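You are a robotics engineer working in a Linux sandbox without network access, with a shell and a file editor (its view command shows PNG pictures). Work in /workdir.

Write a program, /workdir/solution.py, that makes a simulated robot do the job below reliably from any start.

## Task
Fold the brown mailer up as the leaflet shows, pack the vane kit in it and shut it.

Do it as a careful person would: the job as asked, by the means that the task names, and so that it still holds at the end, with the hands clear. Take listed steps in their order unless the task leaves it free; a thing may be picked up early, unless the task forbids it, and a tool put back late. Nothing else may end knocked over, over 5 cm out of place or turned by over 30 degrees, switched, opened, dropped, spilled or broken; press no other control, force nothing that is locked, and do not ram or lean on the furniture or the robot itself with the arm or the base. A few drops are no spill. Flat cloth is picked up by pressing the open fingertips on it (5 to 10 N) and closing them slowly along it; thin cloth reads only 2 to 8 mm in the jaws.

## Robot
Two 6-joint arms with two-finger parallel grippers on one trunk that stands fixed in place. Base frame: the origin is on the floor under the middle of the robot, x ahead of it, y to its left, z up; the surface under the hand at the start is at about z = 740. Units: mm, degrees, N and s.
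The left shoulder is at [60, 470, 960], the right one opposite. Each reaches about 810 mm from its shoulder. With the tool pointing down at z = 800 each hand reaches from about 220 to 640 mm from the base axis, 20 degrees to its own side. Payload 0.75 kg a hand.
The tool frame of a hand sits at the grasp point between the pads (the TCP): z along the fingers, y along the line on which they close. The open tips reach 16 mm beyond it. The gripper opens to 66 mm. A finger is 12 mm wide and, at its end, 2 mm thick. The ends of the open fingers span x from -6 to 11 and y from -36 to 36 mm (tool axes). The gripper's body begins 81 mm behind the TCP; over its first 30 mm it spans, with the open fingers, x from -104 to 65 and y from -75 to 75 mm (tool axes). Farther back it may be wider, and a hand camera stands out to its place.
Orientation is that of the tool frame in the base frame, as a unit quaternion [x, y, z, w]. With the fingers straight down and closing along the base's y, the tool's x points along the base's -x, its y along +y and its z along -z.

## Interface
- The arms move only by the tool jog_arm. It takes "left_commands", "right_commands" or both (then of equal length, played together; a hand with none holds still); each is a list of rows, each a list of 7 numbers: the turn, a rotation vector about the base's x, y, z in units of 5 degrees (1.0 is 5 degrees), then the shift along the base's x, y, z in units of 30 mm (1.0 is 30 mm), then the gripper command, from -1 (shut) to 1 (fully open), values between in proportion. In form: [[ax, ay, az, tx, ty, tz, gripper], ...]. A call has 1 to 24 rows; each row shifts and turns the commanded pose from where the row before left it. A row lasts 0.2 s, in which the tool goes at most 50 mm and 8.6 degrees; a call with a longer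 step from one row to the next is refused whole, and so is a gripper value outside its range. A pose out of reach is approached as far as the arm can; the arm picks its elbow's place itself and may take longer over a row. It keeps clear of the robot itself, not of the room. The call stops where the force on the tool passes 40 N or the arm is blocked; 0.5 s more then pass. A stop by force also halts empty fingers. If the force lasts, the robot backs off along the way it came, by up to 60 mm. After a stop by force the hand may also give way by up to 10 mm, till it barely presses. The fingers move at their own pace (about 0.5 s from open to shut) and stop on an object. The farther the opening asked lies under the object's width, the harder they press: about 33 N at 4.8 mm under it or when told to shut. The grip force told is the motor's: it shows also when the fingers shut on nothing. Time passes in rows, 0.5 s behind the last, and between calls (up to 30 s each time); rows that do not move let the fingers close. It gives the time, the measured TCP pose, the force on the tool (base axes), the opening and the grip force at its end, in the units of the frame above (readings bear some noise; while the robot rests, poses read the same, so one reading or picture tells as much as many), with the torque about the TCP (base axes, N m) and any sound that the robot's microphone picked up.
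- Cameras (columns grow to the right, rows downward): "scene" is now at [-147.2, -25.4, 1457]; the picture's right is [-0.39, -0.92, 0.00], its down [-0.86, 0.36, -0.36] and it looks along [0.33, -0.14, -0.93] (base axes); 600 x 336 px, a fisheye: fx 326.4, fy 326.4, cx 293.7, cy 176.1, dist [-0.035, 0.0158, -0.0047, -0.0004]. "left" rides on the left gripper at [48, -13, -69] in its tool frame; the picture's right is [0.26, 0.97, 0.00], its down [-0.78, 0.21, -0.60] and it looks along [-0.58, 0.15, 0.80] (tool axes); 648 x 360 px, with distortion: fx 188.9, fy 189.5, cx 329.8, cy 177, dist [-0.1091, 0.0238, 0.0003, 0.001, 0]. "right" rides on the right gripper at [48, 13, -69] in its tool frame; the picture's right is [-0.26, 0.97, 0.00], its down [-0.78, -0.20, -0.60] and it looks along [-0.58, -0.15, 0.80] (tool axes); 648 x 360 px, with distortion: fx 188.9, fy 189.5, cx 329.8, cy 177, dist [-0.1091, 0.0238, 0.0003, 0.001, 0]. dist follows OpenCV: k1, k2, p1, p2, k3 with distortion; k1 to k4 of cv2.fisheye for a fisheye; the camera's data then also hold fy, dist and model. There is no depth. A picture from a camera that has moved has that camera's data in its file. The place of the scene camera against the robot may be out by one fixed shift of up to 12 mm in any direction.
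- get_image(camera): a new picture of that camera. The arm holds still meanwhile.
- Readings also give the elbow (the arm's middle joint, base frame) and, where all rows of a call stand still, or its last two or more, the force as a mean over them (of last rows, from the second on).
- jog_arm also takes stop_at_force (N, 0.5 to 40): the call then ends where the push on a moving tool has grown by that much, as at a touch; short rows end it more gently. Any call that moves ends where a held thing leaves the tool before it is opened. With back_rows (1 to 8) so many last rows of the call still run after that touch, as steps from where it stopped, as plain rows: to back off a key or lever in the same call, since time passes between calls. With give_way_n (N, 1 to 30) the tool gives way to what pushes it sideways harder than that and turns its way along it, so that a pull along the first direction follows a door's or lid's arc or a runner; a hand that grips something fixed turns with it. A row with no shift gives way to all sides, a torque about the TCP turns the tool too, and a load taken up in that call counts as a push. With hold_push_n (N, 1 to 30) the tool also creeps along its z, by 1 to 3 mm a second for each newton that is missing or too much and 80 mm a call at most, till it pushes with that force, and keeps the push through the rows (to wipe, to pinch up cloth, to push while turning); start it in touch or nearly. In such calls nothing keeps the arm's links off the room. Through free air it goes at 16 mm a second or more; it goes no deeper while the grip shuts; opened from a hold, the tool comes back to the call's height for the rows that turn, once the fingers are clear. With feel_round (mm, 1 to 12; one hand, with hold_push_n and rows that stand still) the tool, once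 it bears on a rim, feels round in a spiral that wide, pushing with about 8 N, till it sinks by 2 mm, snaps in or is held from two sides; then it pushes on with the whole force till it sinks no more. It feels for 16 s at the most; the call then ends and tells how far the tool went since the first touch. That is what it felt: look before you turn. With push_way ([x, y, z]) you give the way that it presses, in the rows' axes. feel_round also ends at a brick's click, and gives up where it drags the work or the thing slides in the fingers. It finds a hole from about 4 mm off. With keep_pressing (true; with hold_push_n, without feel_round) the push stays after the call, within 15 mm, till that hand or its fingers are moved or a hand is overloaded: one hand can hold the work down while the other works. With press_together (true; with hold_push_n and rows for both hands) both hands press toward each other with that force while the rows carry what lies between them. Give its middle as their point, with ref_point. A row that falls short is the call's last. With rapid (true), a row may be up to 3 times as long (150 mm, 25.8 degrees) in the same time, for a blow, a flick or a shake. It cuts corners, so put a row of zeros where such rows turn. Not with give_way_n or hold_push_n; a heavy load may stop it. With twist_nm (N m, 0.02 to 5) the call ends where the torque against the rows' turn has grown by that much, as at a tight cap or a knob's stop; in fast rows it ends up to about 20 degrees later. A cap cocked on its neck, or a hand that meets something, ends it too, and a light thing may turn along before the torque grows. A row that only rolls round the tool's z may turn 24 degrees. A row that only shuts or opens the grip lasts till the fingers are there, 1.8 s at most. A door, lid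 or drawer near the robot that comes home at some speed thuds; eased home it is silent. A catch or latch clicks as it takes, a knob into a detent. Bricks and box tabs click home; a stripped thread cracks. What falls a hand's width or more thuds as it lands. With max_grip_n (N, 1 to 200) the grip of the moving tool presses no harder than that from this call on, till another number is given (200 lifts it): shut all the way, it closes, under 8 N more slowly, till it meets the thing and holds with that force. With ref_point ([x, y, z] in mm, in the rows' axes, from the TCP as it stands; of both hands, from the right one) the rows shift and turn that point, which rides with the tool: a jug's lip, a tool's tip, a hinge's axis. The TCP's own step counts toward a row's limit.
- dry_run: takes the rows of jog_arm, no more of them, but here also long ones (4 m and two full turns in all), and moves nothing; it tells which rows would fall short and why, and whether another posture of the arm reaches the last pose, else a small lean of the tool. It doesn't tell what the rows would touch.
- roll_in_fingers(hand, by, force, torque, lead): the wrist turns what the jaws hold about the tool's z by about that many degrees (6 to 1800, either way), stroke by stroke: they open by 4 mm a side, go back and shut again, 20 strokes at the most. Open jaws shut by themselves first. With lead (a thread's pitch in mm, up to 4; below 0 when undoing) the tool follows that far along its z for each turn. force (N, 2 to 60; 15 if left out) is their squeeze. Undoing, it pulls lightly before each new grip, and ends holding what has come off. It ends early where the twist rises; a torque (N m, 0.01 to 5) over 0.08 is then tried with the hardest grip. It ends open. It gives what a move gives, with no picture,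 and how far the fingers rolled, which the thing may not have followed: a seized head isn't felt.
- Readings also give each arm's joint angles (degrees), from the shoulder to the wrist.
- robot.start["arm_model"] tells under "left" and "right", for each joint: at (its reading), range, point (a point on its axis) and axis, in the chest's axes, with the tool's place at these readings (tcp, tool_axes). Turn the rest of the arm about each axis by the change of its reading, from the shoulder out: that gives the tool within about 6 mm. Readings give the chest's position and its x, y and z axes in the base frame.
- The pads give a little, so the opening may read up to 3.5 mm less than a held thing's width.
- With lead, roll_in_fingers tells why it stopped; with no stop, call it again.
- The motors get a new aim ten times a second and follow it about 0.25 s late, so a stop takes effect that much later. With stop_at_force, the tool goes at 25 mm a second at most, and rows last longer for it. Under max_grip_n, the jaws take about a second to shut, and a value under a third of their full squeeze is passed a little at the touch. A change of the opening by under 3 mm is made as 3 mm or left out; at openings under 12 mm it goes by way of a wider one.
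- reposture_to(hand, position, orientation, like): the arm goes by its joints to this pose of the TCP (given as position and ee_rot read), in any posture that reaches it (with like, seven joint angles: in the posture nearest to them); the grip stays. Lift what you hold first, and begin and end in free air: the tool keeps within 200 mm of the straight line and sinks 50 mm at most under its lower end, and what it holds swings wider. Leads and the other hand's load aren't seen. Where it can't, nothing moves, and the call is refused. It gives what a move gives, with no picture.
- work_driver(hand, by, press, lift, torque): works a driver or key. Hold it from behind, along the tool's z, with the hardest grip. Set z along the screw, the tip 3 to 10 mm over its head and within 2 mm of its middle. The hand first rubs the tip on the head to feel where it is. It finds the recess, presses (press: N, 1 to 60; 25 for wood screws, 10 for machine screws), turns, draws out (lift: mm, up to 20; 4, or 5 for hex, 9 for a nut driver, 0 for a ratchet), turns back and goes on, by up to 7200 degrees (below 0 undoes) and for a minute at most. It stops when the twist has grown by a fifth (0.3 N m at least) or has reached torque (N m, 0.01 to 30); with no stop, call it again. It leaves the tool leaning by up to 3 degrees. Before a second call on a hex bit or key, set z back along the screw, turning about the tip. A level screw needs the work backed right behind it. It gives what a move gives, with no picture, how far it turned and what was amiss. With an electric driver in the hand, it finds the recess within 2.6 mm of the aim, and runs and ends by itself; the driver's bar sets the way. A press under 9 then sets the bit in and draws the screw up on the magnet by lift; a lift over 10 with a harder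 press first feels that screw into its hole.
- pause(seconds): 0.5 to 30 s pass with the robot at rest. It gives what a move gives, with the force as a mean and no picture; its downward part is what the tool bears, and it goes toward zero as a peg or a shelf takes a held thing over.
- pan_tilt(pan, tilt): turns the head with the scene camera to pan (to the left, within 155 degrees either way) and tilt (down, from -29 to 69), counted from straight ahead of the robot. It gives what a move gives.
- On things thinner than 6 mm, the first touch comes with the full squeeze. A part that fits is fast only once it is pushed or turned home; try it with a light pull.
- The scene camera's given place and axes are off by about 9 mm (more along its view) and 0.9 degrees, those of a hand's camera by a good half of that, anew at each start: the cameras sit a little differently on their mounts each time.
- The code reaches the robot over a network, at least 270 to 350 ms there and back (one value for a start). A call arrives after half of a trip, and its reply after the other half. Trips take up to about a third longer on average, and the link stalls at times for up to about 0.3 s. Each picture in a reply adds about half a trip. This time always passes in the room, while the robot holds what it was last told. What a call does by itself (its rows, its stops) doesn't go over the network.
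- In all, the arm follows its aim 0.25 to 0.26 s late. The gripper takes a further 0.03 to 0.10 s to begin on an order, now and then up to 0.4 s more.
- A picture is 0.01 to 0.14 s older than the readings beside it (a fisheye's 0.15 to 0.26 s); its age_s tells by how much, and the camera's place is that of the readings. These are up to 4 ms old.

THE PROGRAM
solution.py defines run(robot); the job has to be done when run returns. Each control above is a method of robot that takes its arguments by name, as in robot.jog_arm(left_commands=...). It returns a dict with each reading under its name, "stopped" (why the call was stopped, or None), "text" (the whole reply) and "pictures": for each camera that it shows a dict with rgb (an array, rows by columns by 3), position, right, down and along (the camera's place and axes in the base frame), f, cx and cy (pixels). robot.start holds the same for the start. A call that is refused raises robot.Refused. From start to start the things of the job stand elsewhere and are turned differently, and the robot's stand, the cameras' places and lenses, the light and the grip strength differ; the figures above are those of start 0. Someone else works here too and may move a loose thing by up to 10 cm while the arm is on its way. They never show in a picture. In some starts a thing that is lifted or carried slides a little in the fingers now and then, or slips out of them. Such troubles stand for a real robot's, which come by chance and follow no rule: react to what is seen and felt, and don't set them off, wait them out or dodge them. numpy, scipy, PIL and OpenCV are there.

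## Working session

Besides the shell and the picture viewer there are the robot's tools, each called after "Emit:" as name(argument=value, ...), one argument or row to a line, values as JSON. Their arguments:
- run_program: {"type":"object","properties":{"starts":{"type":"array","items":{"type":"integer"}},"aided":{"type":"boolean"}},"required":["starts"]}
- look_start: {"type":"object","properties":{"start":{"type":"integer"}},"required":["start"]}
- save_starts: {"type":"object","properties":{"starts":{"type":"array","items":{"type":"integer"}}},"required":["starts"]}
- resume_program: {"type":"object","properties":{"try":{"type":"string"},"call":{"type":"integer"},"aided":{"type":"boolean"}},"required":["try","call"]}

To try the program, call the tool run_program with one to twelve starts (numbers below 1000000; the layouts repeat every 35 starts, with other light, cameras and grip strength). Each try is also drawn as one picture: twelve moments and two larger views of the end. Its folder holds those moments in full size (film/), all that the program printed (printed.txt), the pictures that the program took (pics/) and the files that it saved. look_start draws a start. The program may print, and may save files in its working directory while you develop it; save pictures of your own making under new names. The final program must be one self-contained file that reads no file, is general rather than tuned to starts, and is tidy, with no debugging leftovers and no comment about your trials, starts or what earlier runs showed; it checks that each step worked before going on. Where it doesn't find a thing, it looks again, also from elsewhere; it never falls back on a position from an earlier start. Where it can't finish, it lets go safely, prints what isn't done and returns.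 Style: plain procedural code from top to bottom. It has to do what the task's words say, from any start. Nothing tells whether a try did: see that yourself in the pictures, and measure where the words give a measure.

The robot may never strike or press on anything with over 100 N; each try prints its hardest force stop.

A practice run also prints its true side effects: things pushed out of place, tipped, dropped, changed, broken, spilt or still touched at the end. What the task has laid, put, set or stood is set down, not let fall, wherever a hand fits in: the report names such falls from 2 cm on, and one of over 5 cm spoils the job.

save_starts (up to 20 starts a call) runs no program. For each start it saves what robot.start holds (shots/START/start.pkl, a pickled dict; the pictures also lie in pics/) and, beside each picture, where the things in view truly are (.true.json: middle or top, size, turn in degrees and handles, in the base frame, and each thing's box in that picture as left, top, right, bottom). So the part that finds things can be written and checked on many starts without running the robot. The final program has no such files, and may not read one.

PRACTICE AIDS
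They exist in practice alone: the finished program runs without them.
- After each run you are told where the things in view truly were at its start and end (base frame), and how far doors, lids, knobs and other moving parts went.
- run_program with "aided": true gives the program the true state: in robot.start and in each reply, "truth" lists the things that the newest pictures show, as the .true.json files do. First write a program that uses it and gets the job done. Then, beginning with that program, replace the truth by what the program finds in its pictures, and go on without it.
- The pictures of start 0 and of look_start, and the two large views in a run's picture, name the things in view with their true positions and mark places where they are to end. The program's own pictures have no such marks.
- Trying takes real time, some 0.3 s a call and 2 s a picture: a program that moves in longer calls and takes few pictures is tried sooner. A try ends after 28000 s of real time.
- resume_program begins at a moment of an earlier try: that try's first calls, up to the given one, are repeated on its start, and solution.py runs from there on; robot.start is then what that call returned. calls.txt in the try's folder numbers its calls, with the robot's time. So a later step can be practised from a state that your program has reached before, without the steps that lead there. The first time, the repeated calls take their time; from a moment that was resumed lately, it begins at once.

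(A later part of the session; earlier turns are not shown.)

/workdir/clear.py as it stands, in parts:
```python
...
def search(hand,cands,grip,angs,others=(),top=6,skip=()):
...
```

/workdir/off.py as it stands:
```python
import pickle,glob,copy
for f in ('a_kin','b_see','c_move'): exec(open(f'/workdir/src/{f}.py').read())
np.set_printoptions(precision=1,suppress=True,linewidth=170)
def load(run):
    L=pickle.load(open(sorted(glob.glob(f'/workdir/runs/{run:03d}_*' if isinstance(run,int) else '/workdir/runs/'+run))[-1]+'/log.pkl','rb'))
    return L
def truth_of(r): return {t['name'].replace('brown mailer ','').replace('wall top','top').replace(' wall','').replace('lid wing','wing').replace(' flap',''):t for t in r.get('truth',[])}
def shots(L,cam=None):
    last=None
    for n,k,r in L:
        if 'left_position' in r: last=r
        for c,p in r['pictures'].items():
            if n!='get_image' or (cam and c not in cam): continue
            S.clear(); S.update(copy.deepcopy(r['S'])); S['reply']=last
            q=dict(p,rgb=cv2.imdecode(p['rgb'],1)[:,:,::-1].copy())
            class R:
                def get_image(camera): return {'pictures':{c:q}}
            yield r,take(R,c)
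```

Emit:
run_program(
  starts=[73,58,38,62,63],
  aided=true,
)

```text
start 73: the program ran to its end; ended at 1250 s after 623 calls; force stops 0; side effects: none; picture: runs/084_start73/film.png
truly, at the start (base frame, mm): brown mailer middle [278.0, -43.0, 741.0], turned 29.0 degrees; vane kit middle [269.0, -213.0, 753.0], turned -155.0 degrees; brown mailer inside top [276.0, -40.0, 743.0], turned 29.0 degrees; brown mailer back wall middle [240.0, 26.0, 741.0], turned to -0.0 degrees (shut 90.0, open 0.0); brown mailer right back ear middle [334.0, 77.0, 741.0], turned to 0.0 degrees (shut 90.0, open 0.0); brown mailer right outer wall middle [379.0, 13.0, 741.0], turned to -0.0 degrees (shut 90.0, open 0.0); brown mailer right wall top middle [405.0, 27.0, 741.0], turned to 0.0 degrees (shut 90.0, open 0.0); brown mailer left front ear middle [222.0, -164.0, 741.0], turned to -0.0 degrees (shut 90.0, open 0.0); brown mailer lid middle [202.0, 93.0, 741.0], turned to -0.0 degrees (shut 90.0, open 0.0); brown mailer front wall middle [317.0, -112.0, 741.0], turned to 0.0 degrees (shut 90.0, open 0.0); brown mailer right lid wing middle [285.0, 141.0, 741.0], turned to 0.0 degrees (shut 90.0, open 0.0); brown mailer right front ear middle [410.0, -59.0, 741.0], turned to -0.0 degrees (shut 90.0, open 0.0); brown mailer right inner wall middle [430.0, 42.0, 741.0], turned to 0.0 degrees (shut 90.0, open 0.0); brown mailer left outer wall middle [178.0, -100.0, 741.0], turned to -0.0 degrees (shut 90.0, open 0.0); brown mailer tuck flap middle [166.0, 157.0, 741.0], turned to -0.0 degrees (shut 90.0, open 0.0)
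truly, at the end (base frame, mm): brown mailer middle [382.0, -3.0, 741.0], turned -98.0 degrees; vane kit middle [381.0, -7.0, 756.0], turned -100.0 degrees; brown mailer right wall top middle [370.0, -88.0, 795.0], turned to 87.4 degrees (shut 90.0, open 0.0); brown mailer left wall top middle [394.0, 81.0, 795.0], turned to 84.9 degrees (shut 90.0, open 0.0); brown mailer right outer wall middle [370.0, -91.0, 768.0], turned to 89.5 degrees (shut 90.0, open 0.0); brown mailer right front ear middle [341.0, -83.0, 767.0], turned to 89.4 degrees (shut 90.0, open 0.0); brown mailer right inner wall middle [371.0, -84.0, 769.0], turned to 91.8 degrees (shut 90.0, open 0.0); brown mailer left outer wall middle [395.0, 84.0, 768.0], turned to 89.5 degrees (shut 90.0, open 0.0); brown mailer left lid wing middle [394.0, 72.0, 773.0], turned to 91.2 degrees (shut 90.0, open 0.0); brown mailer lid middle [383.0, -3.0, 792.0], turned to 91.3 degrees (shut 90.0, open 0.0); brown mailer front wall middle [330.0, 4.0, 768.0], turned to 89.2 degrees (shut 90.0, open 0.0); brown mailer tuck flap middle [333.0, 4.0, 767.0], turned to 88.2 degrees (shut 90.0, open 0.0); brown mailer back wall middle [434.0, -11.0, 768.0], turned to 91.2 degrees (shut 90.0, open 0.0)
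truly, parts that move: brown mailer back wall turns from 90 (shut) to 0 (open) degrees: -0 at the start, -0.1 to 145.7 on the way, 91.2 at the end; brown mailer right back ear turns from 90 (shut) to 0 (open) degrees: 0 at the start, -22.3 to 172 on the way, 89.5 at the end; brown mailer right outer wall turns from 90 (shut) to 0 (open) degrees: -0 at the start, -0.1 to 90.5 on the way, 89.5 at the end; brown mailer right wall top turns from 90 (shut) to 0 (open) degrees: 0 at the start, -0.3 to 99.3 on the way, 87.4 at the end; brown mailer left front ear turns from 90 (shut) to 0 (open) degrees: -0 at the start, -29.4 to 172 on the way, 90 at the end; brown mailer lid turns from 90 (shut) to 0 (open) degrees: -0 at the start, -43.4 to 91.4 on the way, 91.3 at the end; brown mailer front wall turns from 90 (shut) to 0 (open) degrees: 0 at the start, 0 to 148.8 on the way, 89.2 at the end; brown mailer right lid wing turns from 90 (shut) to 0 (open) degrees: 0 at the start, -11.8 to 172 on the way, 91.2 at the end
[198] forced back=36 front=89 M390,-5,-91,33
[204] laid back=36 front=89 M380,-4,-91,0
[230] raise_back: the back wall has sprung back
[477] shut_lid: something is in the way of the right hand
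[551] shut_lid: the tuck flap does not go in
The mailer is folded, packed and shut.

start 58: the program ran to its end; ended at 1059 s after 492 calls; force stops 0; side effects: none; picture: runs/084_start58/film.png
truly, at the start (base frame, mm): brown mailer middle [338.0, 181.0, 741.0], turned -100.0 degrees; vane kit middle [308.0, -68.0, 753.0], turned 72.0 degrees; brown mailer inside top [342.0, 181.0, 743.0], turned -100.0 degrees; brown mailer left back ear middle [433.0, 273.0, 741.0], turned to 0.0 degrees (shut 90.0, open 0.0); brown mailer left inner wall middle [369.0, 353.0, 741.0], turned to 0.0 degrees (shut 90.0, open 0.0); brown mailer left wall top middle [363.0, 324.0, 741.0], turned to 0.0 degrees (shut 90.0, open 0.0); brown mailer left outer wall middle [358.0, 294.0, 741.0], turned to -0.0 degrees (shut 90.0, open 0.0); brown mailer left lid wing middle [509.0, 248.0, 741.0], turned to 0.0 degrees (shut 90.0, open 0.0); brown mailer left front ear middle [280.0, 301.0, 741.0], turned to -0.0 degrees (shut 90.0, open 0.0); brown mailer right inner wall middle [307.0, 10.0, 741.0], turned to 0.0 degrees (shut 90.0, open 0.0); brown mailer back wall middle [416.0, 167.0, 741.0], turned to -0.0 degrees (shut 90.0, open 0.0); brown mailer right wall top middle [312.0, 39.0, 741.0], turned to 0.0 degrees (shut 90.0, open 0.0); brown mailer right outer wall middle [317.0, 68.0, 741.0], turned to -0.0 degrees (shut 90.0, open 0.0); brown mailer lid middle [492.0, 153.0, 741.0], turned to -0.0 degrees (shut 90.0, open 0.0); brown mailer right front ear middle [242.0, 89.0, 741.0], turned to -0.0 degrees (shut 90.0, open 0.0); brown mailer right back ear middle [395.0, 61.0, 741.0], turned to 0.0 degrees (shut 90.0, open 0.0)
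truly, at the end (base frame, mm): brown mailer middle [387.0, -4.0, 741.0], turned -89.0 degrees; vane kit middle [389.0, -5.0, 756.0], turned 86.0 degrees; brown mailer left wall top middle [386.0, 82.0, 795.0], turned to 85.3 degrees (shut 90.0, open 0.0); brown mailer right wall top middle [388.0, -89.0, 795.0], turned to 87.7 degrees (shut 90.0, open 0.0); brown mailer left outer wall middle [386.0, 85.0, 768.0], turned to 89.5 degrees (shut 90.0, open 0.0); brown mailer right front ear middle [358.0, -89.0, 767.0], turned to 89.4 degrees (shut 90.0, open 0.0); brown mailer right outer wall middle [388.0, -92.0, 768.0], turned to 89.5 degrees (shut 90.0, open 0.0); brown mailer left lid wing middle [387.0, 73.0, 773.0], turned to 90.0 degrees (shut 90.0, open 0.0); brown mailer right inner wall middle [388.0, -85.0, 769.0], turned to 91.5 degrees (shut 90.0, open 0.0); brown mailer right lid wing middle [388.0, -80.0, 773.0], turned to 91.5 degrees (shut 90.0, open 0.0); brown mailer lid middle [388.0, -4.0, 792.0], turned to 91.4 degrees (shut 90.0, open 0.0); brown mailer front wall middle [334.0, -4.0, 768.0], turned to 89.2 degrees (shut 90.0, open 0.0); brown mailer tuck flap middle [337.0, -4.0, 767.0], turned to 88.1 degrees (shut 90.0, open 0.0); brown mailer back wall middle [439.0, -3.0, 768.0], turned to 91.2 degrees (shut 90.0, open 0.0); leaflet middle [710.0, 130.0, 873.0], turned -83.0 degrees
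truly, parts that move: brown mailer left back ear turns from 90 (shut) to 0 (open) degrees: 0 at the start, -23.7 to 172 on the way, 89.7 at the end; brown mailer left inner wall turns from 90 (shut) to 0 (open) degrees: 0 at the start, 0 to 110.2 on the way, 93.9 at the end; brown mailer left wall top turns from 90 (shut) to 0 (open) degrees: 0 at the start, -0.4 to 97.2 on the way, 85.3 at the end; brown mailer left outer wall turns from 90 (shut) to 0 (open) degrees: -0 at the start, -0.1 to 90.5 on the way, 89.5 at the end; brown mailer left lid wing turns from 90 (shut) to 0 (open) degrees: 0 at the start, 0 to 172 on the way, 90 at the end; brown mailer left front ear turns from 90 (shut) to 0 (open) degrees: -0 at the start, -28 to 172 on the way, 90 at the end; brown mailer right inner wall turns from 90 (shut) to 0 (open) degrees: 0 at the start, 0 to 109.1 on the way, 91.5 at the end; brown mailer back wall turns from 90 (shut) to 0 (open) degrees: -0 at the start, -0 to 145.6 on the way, 91.2 at the end
[162] forced back=34 front=89 M385,-9,-90,30
[168] laid back=34 front=89 M377,-9,-90,0
[194] raise_back: the back wall has sprung back
The mailer is folded, packed and shut.

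start 38: the program ran to its end; ended at 1167 s after 527 calls; force stops 0; side effects: none; picture: runs/084_start38/film.png
truly, at the start (base frame, mm): brown mailer middle [278.0, -43.0, 741.0], turned 29.0 degrees; vane kit middle [269.0, -212.0, 753.0], turned -155.0 degrees; brown mailer inside top [276.0, -40.0, 743.0], turned 29.0 degrees; brown mailer right outer wall middle [379.0, 13.0, 741.0], turned to -0.0 degrees (shut 90.0, open 0.0); brown mailer right wall top middle [405.0, 27.0, 741.0], turned to 0.0 degrees (shut 90.0, open 0.0); brown mailer right back ear middle [334.0, 77.0, 741.0], turned to 0.0 degrees (shut 90.0, open 0.0); brown mailer right inner wall middle [430.0, 42.0, 741.0], turned to 0.0 degrees (shut 90.0, open 0.0); brown mailer right front ear middle [410.0, -58.0, 741.0], turned to -0.0 degrees (shut 90.0, open 0.0); brown mailer back wall middle [240.0, 26.0, 741.0], turned to -0.0 degrees (shut 90.0, open 0.0); brown mailer right lid wing middle [285.0, 141.0, 741.0], turned to 0.0 degrees (shut 90.0, open 0.0); brown mailer front wall middle [317.0, -112.0, 741.0], turned to 0.0 degrees (shut 90.0, open 0.0); brown mailer lid middle [202.0, 93.0, 741.0], turned to -0.0 degrees (shut 90.0, open 0.0); brown mailer tuck flap middle [166.0, 157.0, 741.0], turned to -0.0 degrees (shut 90.0, open 0.0); brown mailer left front ear middle [222.0, -164.0, 741.0], turned to -0.0 degrees (shut 90.0, open 0.0); parts bin middle [780.0, -460.0, 802.0], turned -88.0 degrees; leaflet middle [734.0, -7.0, 873.0], turned -98.0 degrees
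truly, at the end (base frame, mm): brown mailer middle [384.0, -10.0, 741.0], turned -90.0 degrees; vane kit middle [386.0, -10.0, 756.0], turned 84.0 degrees; brown mailer right wall top middle [385.0, -95.0, 795.0], turned to 86.7 degrees (shut 90.0, open 0.0); brown mailer left wall top middle [384.0, 75.0, 795.0], turned to 86.1 degrees (shut 90.0, open 0.0); brown mailer right front ear middle [355.0, -95.0, 767.0], turned to 89.4 degrees (shut 90.0, open 0.0); brown mailer right outer wall middle [385.0, -98.0, 768.0], turned to 89.5 degrees (shut 90.0, open 0.0); brown mailer right inner wall middle [385.0, -91.0, 769.0], turned to 92.5 degrees (shut 90.0, open 0.0); brown mailer right lid wing middle [385.0, -86.0, 773.0], turned to 91.2 degrees (shut 90.0, open 0.0); brown mailer left outer wall middle [384.0, 79.0, 768.0], turned to 89.5 degrees (shut 90.0, open 0.0); brown mailer right back ear middle [414.0, -95.0, 766.0], turned to 89.5 degrees (shut 90.0, open 0.0); brown mailer left lid wing middle [384.0, 67.0, 773.0], turned to 91.8 degrees (shut 90.0, open 0.0); brown mailer lid middle [385.0, -10.0, 792.0], turned to 91.3 degrees (shut 90.0, open 0.0); brown mailer front wall middle [331.0, -10.0, 768.0], turned to 89.2 degrees (shut 90.0, open 0.0); brown mailer tuck flap middle [334.0, -10.0, 767.0], turned to 88.2 degrees (shut 90.0, open 0.0); brown mailer back wall middle [436.0, -9.0, 768.0], turned to 91.2 degrees (shut 90.0, open 0.0)
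truly, parts that move: brown mailer right outer wall turns from 90 (shut) to 0 (open) degrees: -0 at the start, -0.1 to 90.4 on the way, 89.5 at the end; brown mailer right wall top turns from 90 (shut) to 0 (open) degrees: 0 at the start, -0.2 to 98.9 on the way, 86.7 at the end; brown mailer right back ear turns from 90 (shut) to 0 (open) degrees: 0 at the start, -25.3 to 172 on the way, 89.5 at the end; brown mailer right inner wall turns from 90 (shut) to 0 (open) degrees: 0 at the start, 0 to 109.1 on the way, 92.5 at the end; brown mailer right front ear turns from 90 (shut) to 0 (open) degrees: -0 at the start, -27.6 to 172 on the way, 89.4 at the end; brown mailer back wall turns from 90 (shut) to 0 (open) degrees: -0 at the start, -0.1 to 146.8 on the way, 91.2 at the end; brown mailer right lid wing turns from 90 (shut) to 0 (open) degrees: 0 at the start, -12.6 to 172 on the way, 91.2 at the end; brown mailer front wall turns from 90 (shut) to 0 (open) degrees: 0 at the start, 0 to 147.9 on the way, 89.2 at the end
[186] forced back=33 front=88 M388,-3,-90,31
[192] laid back=33 front=88 M380,-3,-90,0
[217] raise_back: the back wall has sprung back
The mailer is folded, packed and shut.

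start 62: the program ran to its end; ended at 971 s after 456 calls; force stops 0; side effects: none; picture: runs/084_start62/film.png
truly, at the start (base frame, mm): brown mailer middle [343.0, 104.0, 741.0], turned -82.0 degrees; vane kit middle [409.0, -174.0, 753.0], turned -66.0 degrees; brown mailer inside top [347.0, 105.0, 743.0], turned -82.0 degrees; brown mailer right inner wall middle [367.0, -69.0, 741.0], turned to 0.0 degrees (shut 90.0, open 0.0); brown mailer right wall top middle [363.0, -40.0, 741.0], turned to 0.0 degrees (shut 90.0, open 0.0); brown mailer right outer wall middle [359.0, -10.0, 741.0], turned to -0.0 degrees (shut 90.0, open 0.0); brown mailer right front ear middle [281.0, -13.0, 741.0], turned to -0.0 degrees (shut 90.0, open 0.0); brown mailer left outer wall middle [327.0, 218.0, 741.0], turned to -0.0 degrees (shut 90.0, open 0.0); brown mailer front wall middle [265.0, 93.0, 741.0], turned to 0.0 degrees (shut 90.0, open 0.0); brown mailer back wall middle [421.0, 115.0, 741.0], turned to -0.0 degrees (shut 90.0, open 0.0); brown mailer left front ear middle [251.0, 200.0, 741.0], turned to -0.0 degrees (shut 90.0, open 0.0); brown mailer right back ear middle [435.0, 8.0, 741.0], turned to 0.0 degrees (shut 90.0, open 0.0); brown mailer left wall top middle [323.0, 247.0, 741.0], turned to 0.0 degrees (shut 90.0, open 0.0); brown mailer left back ear middle [405.0, 221.0, 741.0], turned to 0.0 degrees (shut 90.0, open 0.0); brown mailer left inner wall middle [319.0, 276.0, 741.0], turned to 0.0 degrees (shut 90.0, open 0.0); brown mailer lid middle [498.0, 126.0, 741.0], turned to -0.0 degrees (shut 90.0, open 0.0)
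truly, at the end (base frame, mm): brown mailer middle [376.0, -11.0, 741.0], turned -86.0 degrees; vane kit middle [380.0, -13.0, 756.0], turned -93.0 degrees; brown mailer right wall top middle [382.0, -96.0, 795.0], turned to 85.9 degrees (shut 90.0, open 0.0); brown mailer left wall top middle [370.0, 74.0, 795.0], turned to 85.8 degrees (shut 90.0, open 0.0); brown mailer right front ear middle [352.0, -98.0, 767.0], turned to 89.4 degrees (shut 90.0, open 0.0); brown mailer right outer wall middle [382.0, -99.0, 768.0], turned to 89.5 degrees (shut 90.0, open 0.0); brown mailer right inner wall middle [382.0, -92.0, 769.0], turned to 93.3 degrees (shut 90.0, open 0.0); brown mailer right lid wing middle [382.0, -87.0, 773.0], turned to 90.0 degrees (shut 90.0, open 0.0); brown mailer left outer wall middle [370.0, 78.0, 768.0], turned to 89.5 degrees (shut 90.0, open 0.0); brown mailer right back ear middle [411.0, -93.0, 766.0], turned to 89.5 degrees (shut 90.0, open 0.0); brown mailer left lid wing middle [371.0, 66.0, 773.0], turned to 90.9 degrees (shut 90.0, open 0.0); brown mailer lid middle [376.0, -11.0, 792.0], turned to 91.2 degrees (shut 90.0, open 0.0); brown mailer front wall middle [323.0, -14.0, 768.0], turned to 89.0 degrees (shut 90.0, open 0.0); brown mailer tuck flap middle [326.0, -14.0, 767.0], turned to 88.3 degrees (shut 90.0, open 0.0); brown mailer back wall middle [428.0, -7.0, 768.0], turned to 91.4 degrees (shut 90.0, open 0.0)
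truly, parts that move: brown mailer right inner wall turns from 90 (shut) to 0 (open) degrees: 0 at the start, 0 to 110.8 on the way, 93.3 at the end; brown mailer right wall top turns from 90 (shut) to 0 (open) degrees: 0 at the start, 0 to 99.3 on the way, 85.9 at the end; brown mailer right outer wall turns from 90 (shut) to 0 (open) degrees: -0 at the start, -0 to 90.4 on the way, 89.5 at the end; brown mailer right front ear turns from 90 (shut) to 0 (open) degrees: -0 at the start, -29.2 to 172 on the way, 89.4 at the end; brown mailer left outer wall turns from 90 (shut) to 0 (open) degrees: -0 at the start, -0.1 to 90.4 on the way, 89.5 at the end; brown mailer front wall turns from 90 (shut) to 0 (open) degrees: 0 at the start, 0 to 148.9 on the way, 89 at the end; brown mailer back wall turns from 90 (shut) to 0 (open) degrees: -0 at the start, -0 to 144.5 on the way, 91.4 at the end; brown mailer left front ear turns from 90 (shut) to 0 (open) degrees: -0 at the start, -29.2 to 172 on the way, 89.4 at the end
[159] forced back=35 front=89 M387,-15,-91,34
[165] laid back=36 front=89 M376,-14,-91,0
The mailer is folded, packed and shut.

start 63: the program ran to its end; ended at 1123 s after 518 calls; force stops 0; side effects: none; picture: runs/084_start63/film.png
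truly, at the start (base frame, mm): brown mailer middle [302.0, 135.0, 741.0], turned -94.0 degrees; vane kit middle [419.0, -75.0, 753.0], turned 5.0 degrees; brown mailer inside top [306.0, 135.0, 743.0], turned -94.0 degrees; brown mailer right back ear middle [371.0, 21.0, 741.0], turned to 0.0 degrees (shut 90.0, open 0.0); brown mailer right wall top middle [291.0, -10.0, 741.0], turned to 0.0 degrees (shut 90.0, open 0.0); brown mailer right inner wall middle [289.0, -39.0, 741.0], turned to 0.0 degrees (shut 90.0, open 0.0); brown mailer right outer wall middle [293.0, 20.0, 741.0], turned to -0.0 degrees (shut 90.0, open 0.0); brown mailer right lid wing middle [452.0, 27.0, 741.0], turned to 0.0 degrees (shut 90.0, open 0.0); brown mailer left back ear middle [388.0, 236.0, 741.0], turned to 0.0 degrees (shut 90.0, open 0.0); brown mailer left lid wing middle [467.0, 219.0, 741.0], turned to 0.0 degrees (shut 90.0, open 0.0); brown mailer right front ear middle [217.0, 33.0, 741.0], turned to -0.0 degrees (shut 90.0, open 0.0); brown mailer back wall middle [381.0, 129.0, 741.0], turned to -0.0 degrees (shut 90.0, open 0.0); brown mailer left inner wall middle [316.0, 309.0, 741.0], turned to 0.0 degrees (shut 90.0, open 0.0); brown mailer left wall top middle [313.0, 279.0, 741.0], turned to 0.0 degrees (shut 90.0, open 0.0); brown mailer left outer wall middle [311.0, 250.0, 741.0], turned to -0.0 degrees (shut 90.0, open 0.0); brown mailer lid middle [458.0, 123.0, 741.0], turned to -0.0 degrees (shut 90.0, open 0.0)
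truly, at the end (base frame, mm): brown mailer middle [379.0, -3.0, 741.0], turned -90.0 degrees; vane kit middle [380.0, -6.0, 756.0], turned -94.0 degrees; brown mailer right wall top middle [379.0, -88.0, 795.0], turned to 87.2 degrees (shut 90.0, open 0.0); brown mailer left wall top middle [379.0, 82.0, 795.0], turned to 86.0 degrees (shut 90.0, open 0.0); brown mailer right front ear middle [349.0, -88.0, 767.0], turned to 89.4 degrees (shut 90.0, open 0.0); brown mailer right outer wall middle [379.0, -91.0, 768.0], turned to 89.5 degrees (shut 90.0, open 0.0); brown mailer right inner wall middle [379.0, -84.0, 769.0], turned to 92.0 degrees (shut 90.0, open 0.0); brown mailer right lid wing middle [380.0, -79.0, 773.0], turned to 91.4 degrees (shut 90.0, open 0.0); brown mailer left outer wall middle [379.0, 86.0, 768.0], turned to 89.5 degrees (shut 90.0, open 0.0); brown mailer right back ear middle [408.0, -88.0, 766.0], turned to 89.5 degrees (shut 90.0, open 0.0); brown mailer left lid wing middle [380.0, 73.0, 773.0], turned to 92.2 degrees (shut 90.0, open 0.0); brown mailer lid middle [380.0, -3.0, 792.0], turned to 91.3 degrees (shut 90.0, open 0.0); brown mailer front wall middle [326.0, -3.0, 768.0], turned to 89.2 degrees (shut 90.0, open 0.0); brown mailer tuck flap middle [329.0, -3.0, 767.0], turned to 88.2 degrees (shut 90.0, open 0.0); brown mailer back wall middle [431.0, -3.0, 768.0], turned to 91.3 degrees (shut 90.0, open 0.0)
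truly, parts that move: brown mailer right back ear turns from 90 (shut) to 0 (open) degrees: 0 at the start, -24.3 to 172 on the way, 89.5 at the end; brown mailer right wall top turns from 90 (shut) to 0 (open) degrees: 0 at the start, 0 to 98.9 on the way, 87.2 at the end; brown mailer right inner wall turns from 90 (shut) to 0 (open) degrees: 0 at the start, 0 to 109.8 on the way, 92 at the end; brown mailer right outer wall turns from 90 (shut) to 0 (open) degrees: -0 at the start, -0 to 90.1 on the way, 89.5 at the end; brown mailer right lid wing turns from 90 (shut) to 0 (open) degrees: 0 at the start, -11.9 to 172 on the way, 91.4 at the end; brown mailer left back ear turns from 90 (shut) to 0 (open) degrees: 0 at the start, -25.6 to 172 on the way, 90 at the end; brown mailer left lid wing turns from 90 (shut) to 0 (open) degrees: 0 at the start, 0 to 172 on the way, 92.2 at the end; brown mailer right front ear turns from 90 (shut) to 0 (open) degrees: -0 at the start, -28.7 to 172 on the way, 89.4 at the end
[168] forced back=36 front=89 M379,-14,-87,27
[174] laid back=36 front=89 M373,-14,-87,0
[200] raise_back: the back wall has sprung back
The mailer is folded, packed and shut.
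```

```bash
cd /workdir && for s in 73 58 38 62 63; do python3 sm.py 84_$s | head -5; done; cat sm.py
```

```text
== 084_start73
0 get_ready ->  M352,-2,-144 s0.08
117 raise_front -> F89 B36 lfe-14 rfe-14 M381,-4,-91 
188 raise_back [230 the back wall has sprung back] -> B84 lbe-10 rbe-6 M382,-4,-93 s0.16
232 raise_back ->  M385,-4,-95 
== 084_start58
0 get_ready ->  M358,-12,-142 s0.15
82 raise_front -> F89 B34 lfe-13 rfe-13 M379,-6,-91 
152 raise_back [194 the back wall has sprung back] -> B85 lbe-10 rbe-6 M381,-8,-92 s0.15
196 raise_back ->  M385,-6,-93 
== 084_start38
0 get_ready ->  M349,-9,-142 s0.03
106 raise_front -> F88 B33 lfe-13 rfe-13 M382,-2,-89 
176 raise_back [217 the back wall has sprung back] -> B76 M370,-4,-95 s0.16
219 raise_back -> B86 lbe-13 rbe-9 M380,-1,-91 
== 084_start62
0 get_ready ->  M353,-7,-144 
79 raise_front -> F89 B35 lfe-13 rfe-14 M377,-14,-91 
149 raise_back -> B85 lbe-10 rbe-7 M377,-14,-92 s0.17
192 fold_ears right -> rfe90 rbe91 M383,-11,-90 
== 084_start63
0 get_ready ->  M343,-4,-142 s0.14
89 raise_front -> F89 B36 lfe-14 rfe-14 M375,-9,-90 
158 raise_back [200 the back wall has sprung back] -> B86 lbe-12 rbe-8 M376,-14,-87 s0.22
202 raise_back ->  M380,0,-92 
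"""python3 sm.py RUN            -> one line per step
   python3 sm.py RUN a b names  -> one line per call"""
import sys
from off import *
AB={'front':'F','back':'B','lid':'L','tuck':'T'}
ab=lambda n: AB.get(n) or ''.join(w[0] for w in n.split())
def runs(a):
    return sorted(glob.glob(f'/workdir/runs/{int(a):03d}_*' if a.isdigit() else f'/workdir/runs/{int(a.split("_")[0]):03d}_start{a.split("_")[1]}'))
def mm(T):
    m=T.get('brown mailer'); return 'M%.0f,%.0f,%.0f'%(*m['centre'][:2],m['yaw'])+(f"/{m['tilt']:.0f}" if m['tilt'] else '') if m else ''
for d in runs(sys.argv[1]):
    L=pickle.load(open(d+'/log.pkl','rb')); T={}; shown={}; print('==',d.split('/')[-1]); line=''; low=1
    for n,k,r in L:
        T|=truth_of(r); i=r.get('n',0)
        if len(sys.argv)>2:
            if int(sys.argv[2])<=i<=int(sys.argv[3]):
                names=sys.argv[4].split(',') if len(sys.argv)>4 else []
                now=truth_of(r)
                s=f"{i} {' '.join(r['where'][-2:])} "+' '.join(f"{ab(x)}{now[x]['now']:.0f}" for x in CREASES if ab(x) in names and x in now)+' '+mm(now)
                if 'K' in names and 'vane kit' in now: t=now['vane kit']; s+=' K%.0f,%.0f,%.0f,%.0f/%.0f'%(*t['centre'],t['yaw'],t['tilt'])
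                if n=='get_image': s+=f" {k['camera']} est{r['after']['x'][PLACE]} "+' '.join(f"{ab(x)}{r['after']['x'][ANGLES][j]:.0f}" for j,x in enumerate(CREASES) if ab(x) in names)
                elif 'left_position' in r:
                    S.clear(); S.update(r['S']); S['reply']=r
                    for h in HANDS:
                        if h+'_commands' in k or h[0].upper()+'H' in names:
                            o,R=mailer_pose(); p=tip_pose(h).place
                            s+=f" {h[0]}{np.round(R.T@(p-o)).astype(int)} lag{np.round(R.T@(p-goal_pose(h).place)).astype(int)} F{np.round(R.T@r[h+'_ft_force']).astype(int)} w{r[h+'_gripper_width']}"
                s+=' '+' '.join(r.get('marks',[]))+' '.join(l for l in r.get('text','').splitlines() if 'heard' in l)+(' STOP '+r['stopped'][:50] if r.get('stopped') else '')
                print(re.sub(r' +',' ',s).replace('[ ','['))
            continue
        for m in r.get('marks',[]):
            if m[0]=='X': print('   ',i,m[1:])
            elif m[0] not in '>T': low=min(low,float(m))
        if r.get('stopped'): line+=f" !{i}:{r['where'][-1]}:{r['stopped'][:22]}"
        for l in r.get('text','').splitlines():
            if 'heard' in l: line+=f' ({i} {l[7:]})'
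        for m in r.get('marks',[])+(['>end'] if r is L[-1][2] else []):
            if m[0]=='T': line+=f' [{i} {m[8:60]}]'
            if m[0]=='>':
                ch={x:T[x]['now'] for x in CREASES if x in T and abs(T[x]['now']-shown.get(x,0))>=3}; shown|=ch
                if line: print(line,'->',' '.join(f'{ab(x)}{v:.0f}' for x,v in ch.items()),mm(T),f's{low:.2f}' if low<0.7 else '')
                line=f"{i} "+re.sub(r"[>(),']",'',m).strip(); low=1
    if len(sys.argv)==2: print(line,L[-1][2].get('time_s'))
```

```bash
cd /workdir && python3 sm.py 84_73 198 234 B | grep -E "scene|right est|overbend" | cut -c1-170; python3 sm.py 84_58 190 198 B | cut -c1-150;  python3 sm.py 84_63 196 204 B | cut -c1-150; python3 sm.py 84_38 193 245 B | cut -c1-170
```

```text
198 raise_back:2 force_tip:6 M390,-5,-91/33 scene est[382.3 -3.5 -91.1] B36 
199 raise_back:3 lay_base_down:3 M390,-5,-91/33 scene est[377.8 -4.1 -91.2] B33 0.16 0.58 0.21 0.75 0.57 0.97 0.53
204 raise_back:3 M380,-4,-91 scene est[377.8 -4.1 -91.2] B33 
205 raise_back:2 lay_base_down:3 M380,-4,-91 scene est[378.8 -3.9 -91.3] B33 0.89
206 raise_back:3 survey:6 M380,-4,-91 scene est[380. -4.1 -91.2] B34 0.89 0.89
209 grasp_wall:7 look:4 B36 M380,-4,-91 right est[379.9 -2.6 -91.1] B35 0.95
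214 raise_back:7 overbend:2 B89 M380,-5,-91 r[77 55 44] lag[1 3 -1] F[-3 5 6] w2.2 
215 raise_back:7 overbend:6 B124 M380,-5,-90 r[77 29 36] lag[1 -2 -2] F[2 -2 18] w2.0 
216 raise_back:7 overbend:9 B140 M380,-4,-90 r[77 21 27] lag[1 4 4] F[-4 4 22] w6.2 
217 overbend:11 bear_down:6 B142 M380,-5,-90 r[77 20 26] lag[1 3 3] F[-3 3 22] w7.0 
218 overbend:12 wait:1 B142 M380,-5,-90 
219 overbend:11 bear_down:6 B144 M379,-5,-90 r[77 18 24] lag[1 2 1] F[-5 5 24] w7.5 
220 overbend:12 wait:1 B144 M379,-5,-90 
221 overbend:12 wait:1 B144 M379,-5,-90 
222 raise_back:7 overbend:17 B93 M383,-4,-92/1 r[77 50 41] lag[1 -1 0] F[2 -3 1] w2.5 
223 raise_back:7 overbend:18 B85 M383,-4,-92 r[78 53 41] lag[2 0 -1] F[2 -4 3] w28.0 
224 overbend:19 lift_off:3 B85 M383,-4,-92 r[88 54 48] lag[1 1 -4] F[-3 4 -3] w28.0 
225 overbend:19 lift_off:4 B85 M383,-4,-92 r[115 52 89] lag[1 0 -5] F[-3 4 -3] w28.0 
230 raise_back:8 survey:6 M382,-4,-93 scene est[382.3 -3.5 -92.7] B83 0.91 0.91 TROUBLE the back wall has sprung back
233 raise_back:2 lay_base_down:3 M382,-4,-93 scene est[382.4 -3.7 -92.6] B83 0.91
234 raise_back:3 survey:6 M382,-4,-93 scene est[382.4 -3.6 -92.7] B84 0.91 0.91
== 084_start58
190 survey:2 go_home:5 B85 M381,-8,-92 r[115 52 128] lag[1 -1 -2] F[0 0 -3] w28.3 
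191 go_home:6 travel:10 M381,-8,-92 r[114 -6 354] lag[1 -1 3] F[0 1 -3] w65.9 
192 travel:11 reposture:6 M381,-8,-92 
193 go_home:6 travel:13 M381,-8,-92 r[306 -44 229] lag[1 -2 -1] F[0 -2 -3] w65.9 
194 raise_back:8 survey:6 M381,-8,-92 scene est[377.3 -5.1 -92.5] B84 0.91 0.91 TROUBLE the back wall has sprung back
195 draw_back:17 reposture:6 M381,-8,-92 
196 draw_back:17 reposture:6 M381,-8,-92 >raise_back ()
197 raise_back:2 lay_base_down:3 M381,-8,-92 scene est[377.3 -5. -92.5] B84 0.91
198 raise_back:3 survey:6 M381,-8,-92 scene est[377.4 -5.1 -92.5] B84 0.91 0.91
== 084_start63
196 survey:2 go_home:5 B86 M376,-14,-87 r[115 56 130] lag[0 3 0] F[0 -1 -2] w28.4 
197 go_home:6 travel:10 M376,-14,-87 r[107 -38 344] lag[1 -3 5] F[-1 0 -1] w66.1 
198 travel:11 reposture:6 M376,-14,-87 
199 go_home:6 travel:13 M376,-14,-87 r[292 -68 226] lag[0 -1 -4] F[-1 1 -1] w66.1 
200 raise_back:8 survey:6 M376,-14,-87 scene est[380.6 -13.3 -87.1] B84 0.88 0.88 TROUBLE the back wall has sprung back
201 draw_back:17 reposture:6 M376,-14,-87 
202 draw_back:17 reposture:6 M376,-14,-87 >raise_back ()
203 raise_back:2 lay_base_down:3 M376,-14,-87 scene est[380.7 -13.3 -87.1] B84 0.88
204 raise_back:3 survey:6 M376,-14,-87 scene est[380.8 -13.3 -87.1] B84 0.88 0.88
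== 084_start38
193 raise_back:2 lay_base_down:3 M380,-3,-90 scene est[379.1 -1.6 -89.6] B31 0.88
194 raise_back:3 survey:6 M380,-3,-90 scene est[379.8 -1.7 -89.6] B31 0.88 0.89
195 travel:11 reposture:6 M380,-3,-90 
196 grasp_wall:6 travel:13 B33 M380,-3,-90 r[139 123 61] lag[2 -2 -2] F[2 -5 2] w43.9 
197 grasp_wall:7 look:4 B33 M380,-3,-90 right est[380.9 -1. -89.1] B32 0.94
198 raise_back:6 grasp_wall:8 B33 M380,-3,-90 r[78 89 19] lag[2 -4 -5] F[2 -3 2] w43.9 
199 grasp_wall:9 settle:11 B33 M380,-3,-90 r[77 90 19] lag[1 -3 -5] F[1 -7 2] w43.9 
200 grasp_wall:9 settle:11 B33 M380,-3,-90 r[76 91 21] lag[0 -2 -3] F[0 1 -2] w43.9 
201 raise_back:6 grasp_wall:10 B40 M389,0,-90 r[74 94 29] lag[-2 1 6] F[-1 3 0] w5.4 
202 raise_back:6 grasp_wall:11 B48 M369,-6,-90 r[79 70 34] lag[3 -4 -8] F[-3 5 0] w5.4 
203 raise_back:7 overbend:2 B75 M368,-5,-91 r[79 52 43] lag[3 -1 -2] F[-1 6 5] w5.8 
204 raise_back:7 overbend:6 B118 M363,-10,-88 r[82 26 24] lag[6 -6 -14] F[-1 1 9] w2.2 
205 raise_back:7 overbend:9 B128 M364,-9,-88 r[80 24 19] lag[4 2 0] F[3 1 25] w2.9 
206 overbend:12 wait:1 B130 M364,-9,-88 
207 overbend:12 wait:1 B131 M364,-9,-88 
208 overbend:12 wait:1 B132 M364,-9,-88 
209 raise_back:7 overbend:17 B86 M380,-2,-89/6 r[75 53 35] lag[-1 2 0] F[2 -4 1] w2.5 
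210 raise_back:7 overbend:18 B78 M378,-2,-90 r[75 54 36] lag[-1 2 1] F[2 -4 1] w27.7 
211 overbend:19 lift_off:3 B78 M377,-2,-91 r[88 51 42] lag[1 -2 -3] F[-3 4 -3] w27.7 
212 overbend:19 lift_off:4 B77 M373,-3,-93 r[114 51 85] lag[0 -1 -2] F[-3 4 -2] w27.7 
213 survey:2 go_home:5 B76 M370,-4,-95 r[115 54 129] lag[0 2 -1] F[0 0 -2] w27.7 
214 go_home:6 travel:10 M370,-4,-95 r[119 -20 350] lag[0 -1 5] F[1 0 -2] w65.9 
215 travel:11 reposture:6 M370,-4,-95 
216 go_home:6 travel:13 M370,-4,-95 r[308 -57 228] lag[0 -2 -2] F[0 -1 -2] w65.9 
217 raise_back:8 survey:6 M370,-4,-95 scene est[370.8 -2.5 -95.2] B76 0.90 0.90 TROUBLE the back wall has sprung back
218 draw_back:17 reposture:6 M370,-4,-95 
219 draw_back:17 reposture:6 M370,-4,-95 >raise_back ()
220 raise_back:2 lay_base_down:3 M370,-4,-95 scene est[370.5 -2.5 -95.2] B76 0.90
221 raise_back:3 survey:6 M370,-4,-95 scene est[370.5 -2.4 -95.2] B76 0.90 0.90
222 hold:4 travel:13 B76 M370,-4,-95 l[-82 -54 89] lag[0 2 0] F[-2 -3 1] w40.0 
223 hold:5 look:4 B76 M370,-4,-95 left est[370.5 -1.3 -95.2] B76 0.93
224 bring_back:11 hold:6 B76 M370,-4,-95 l[-36 -53 29] lag[0 1 0] F[-3 -2 3] w29.9 
225 bring_back:11 hold:8 B75 M372,-4,-95 l[-35 -53 29] lag[1 1 -1] F[-2 -2 2] w1.8 
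226 bring_back:11 hold:9 B75 M371,-3,-95 l[-35 -53 28] lag[1 0 -1] F[1 -2 8] w1.8 
227 hold:13 carry:4 B74 M379,-1,-90 l[-34 -48 29] lag[-1 0 -1] F[4 6 3] w1.8 
228 bring_back:12 let_go:1 B74 M378,0,-90 l[-37 -53 29] lag[-1 -1 -1] F[2 2 -3] w25.9 
229 bring_back:12 let_go:2 B74 M378,0,-90 l[-70 -52 72] lag[0 0 -1] F[4 3 -2] w25.9 
230 survey:2 go_home:5 B74 M378,0,-90 l[-70 -52 128] lag[0 1 -2] F[0 0 -3] w25.9 
231 go_home:6 travel:13 M378,0,-90 l[-309 -49 233] lag[1 -1 3] F[2 0 -3] w65.9 
232 bring_back:13 survey:6 M378,0,-90 scene est[377.7 1.3 -89.6] B75 0.89
233 travel:11 reposture:6 M378,0,-90 
234 grasp_wall:6 travel:13 B74 M378,0,-90 r[138 77 94] lag[0 0 -1] F[1 -5 1] w43.6 
235 grasp_wall:7 look:4 B74 M378,0,-90 right est[380.6 0.4 -89.4] B75 0.95
236 raise_back:6 grasp_wall:8 B74 M378,0,-90 r[76 63 44] lag[0 -2 -1] F[3 -4 2] w43.6 
237 grasp_wall:9 settle:11 B74 M378,0,-90 r[74 65 46] lag[-2 1 0] F[2 -5 2] w43.6 
238 raise_back:6 grasp_wall:10 B75 M381,0,-89 r[73 67 47] lag[-3 3 1] F[1 -1 2] w2.5 
239 raise_back:6 grasp_wall:11 B67 M380,-2,-89/5 r[76 75 43] lag[0 0 1] F[-1 -3 8] w2.5 
240 raise_back:7 overbend:2 B90 M379,-2,-89 r[76 53 48] lag[0 0 3] F[-6 5 8] w2.5 
241 raise_back:7 overbend:6 B123 M378,-3,-88 r[77 27 40] lag[1 -2 -2] F[-4 2 13] w2.5 
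242 raise_back:7 overbend:9 B140 M378,-3,-89 r[77 17 30] lag[1 4 5] F[0 2 26] w5.8 
243 overbend:11 bear_down:6 B143 M378,-3,-89 r[77 16 28] lag[1 3 3] F[-3 4 24] w6.5 
244 overbend:12 wait:1 B145 M378,-3,-89 
245 overbend:11 bear_down:6 B147 M377,-3,-88 r[77 13 26] lag[1 0 0] F[-3 4 25] w7.6 
```

```bash
cd /workdir && cat src/[a-j]_*.py > solution.py && python3 -m py_compile solution.py && cp solution.py final_v2.py && wc solution.py && python3 - <<'E'
import ast,re,collections
s=open('solution.py').read(); t=ast.parse(s)
names=collections.Counter(n.id for n in ast.walk(t) if isinstance(n,ast.Name) and isinstance(n.ctx,ast.Load))
for n in t.body:
    if isinstance(n,(ast.FunctionDef,ast.ClassDef)) and not names[n.name]: print('unused def',n.name)
    if isinstance(n,ast.Assign):
        for x in ast.walk(n.targets[0]):
            if isinstance(x,ast.Name) and not names[x.id]: print('unused const',x.id)
for f in [n for n in t.body if isinstance(n,ast.FunctionDef)]:
    ld={x.id for x in ast.walk(f) if isinstance(x,ast.Name) and isinstance(x.ctx,ast.Load)}
    st={x.id for x in ast.walk(f) if isinstance(x,ast.Name) and isinstance(x.ctx,ast.Store)}|{a.arg for a in f.args.args}
    if st-ld-{'_'}: print(f.name,'unused',st-ld-{'_'})
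print([l for l in s.splitlines() if re.search(r'open\(|pickle|truth|print\(|start \d|trial|run \d',l)])
print(max(map(len,s.splitlines())))
E
```

```text
 1676  9752 73748 solution.py
["            print(f'Stopped: {trouble}. Not done: ' + ', '.join(name for name, *_ in steps[i:]) + '.')", "    print('The mailer is folded, packed and shut.')"]
131
```

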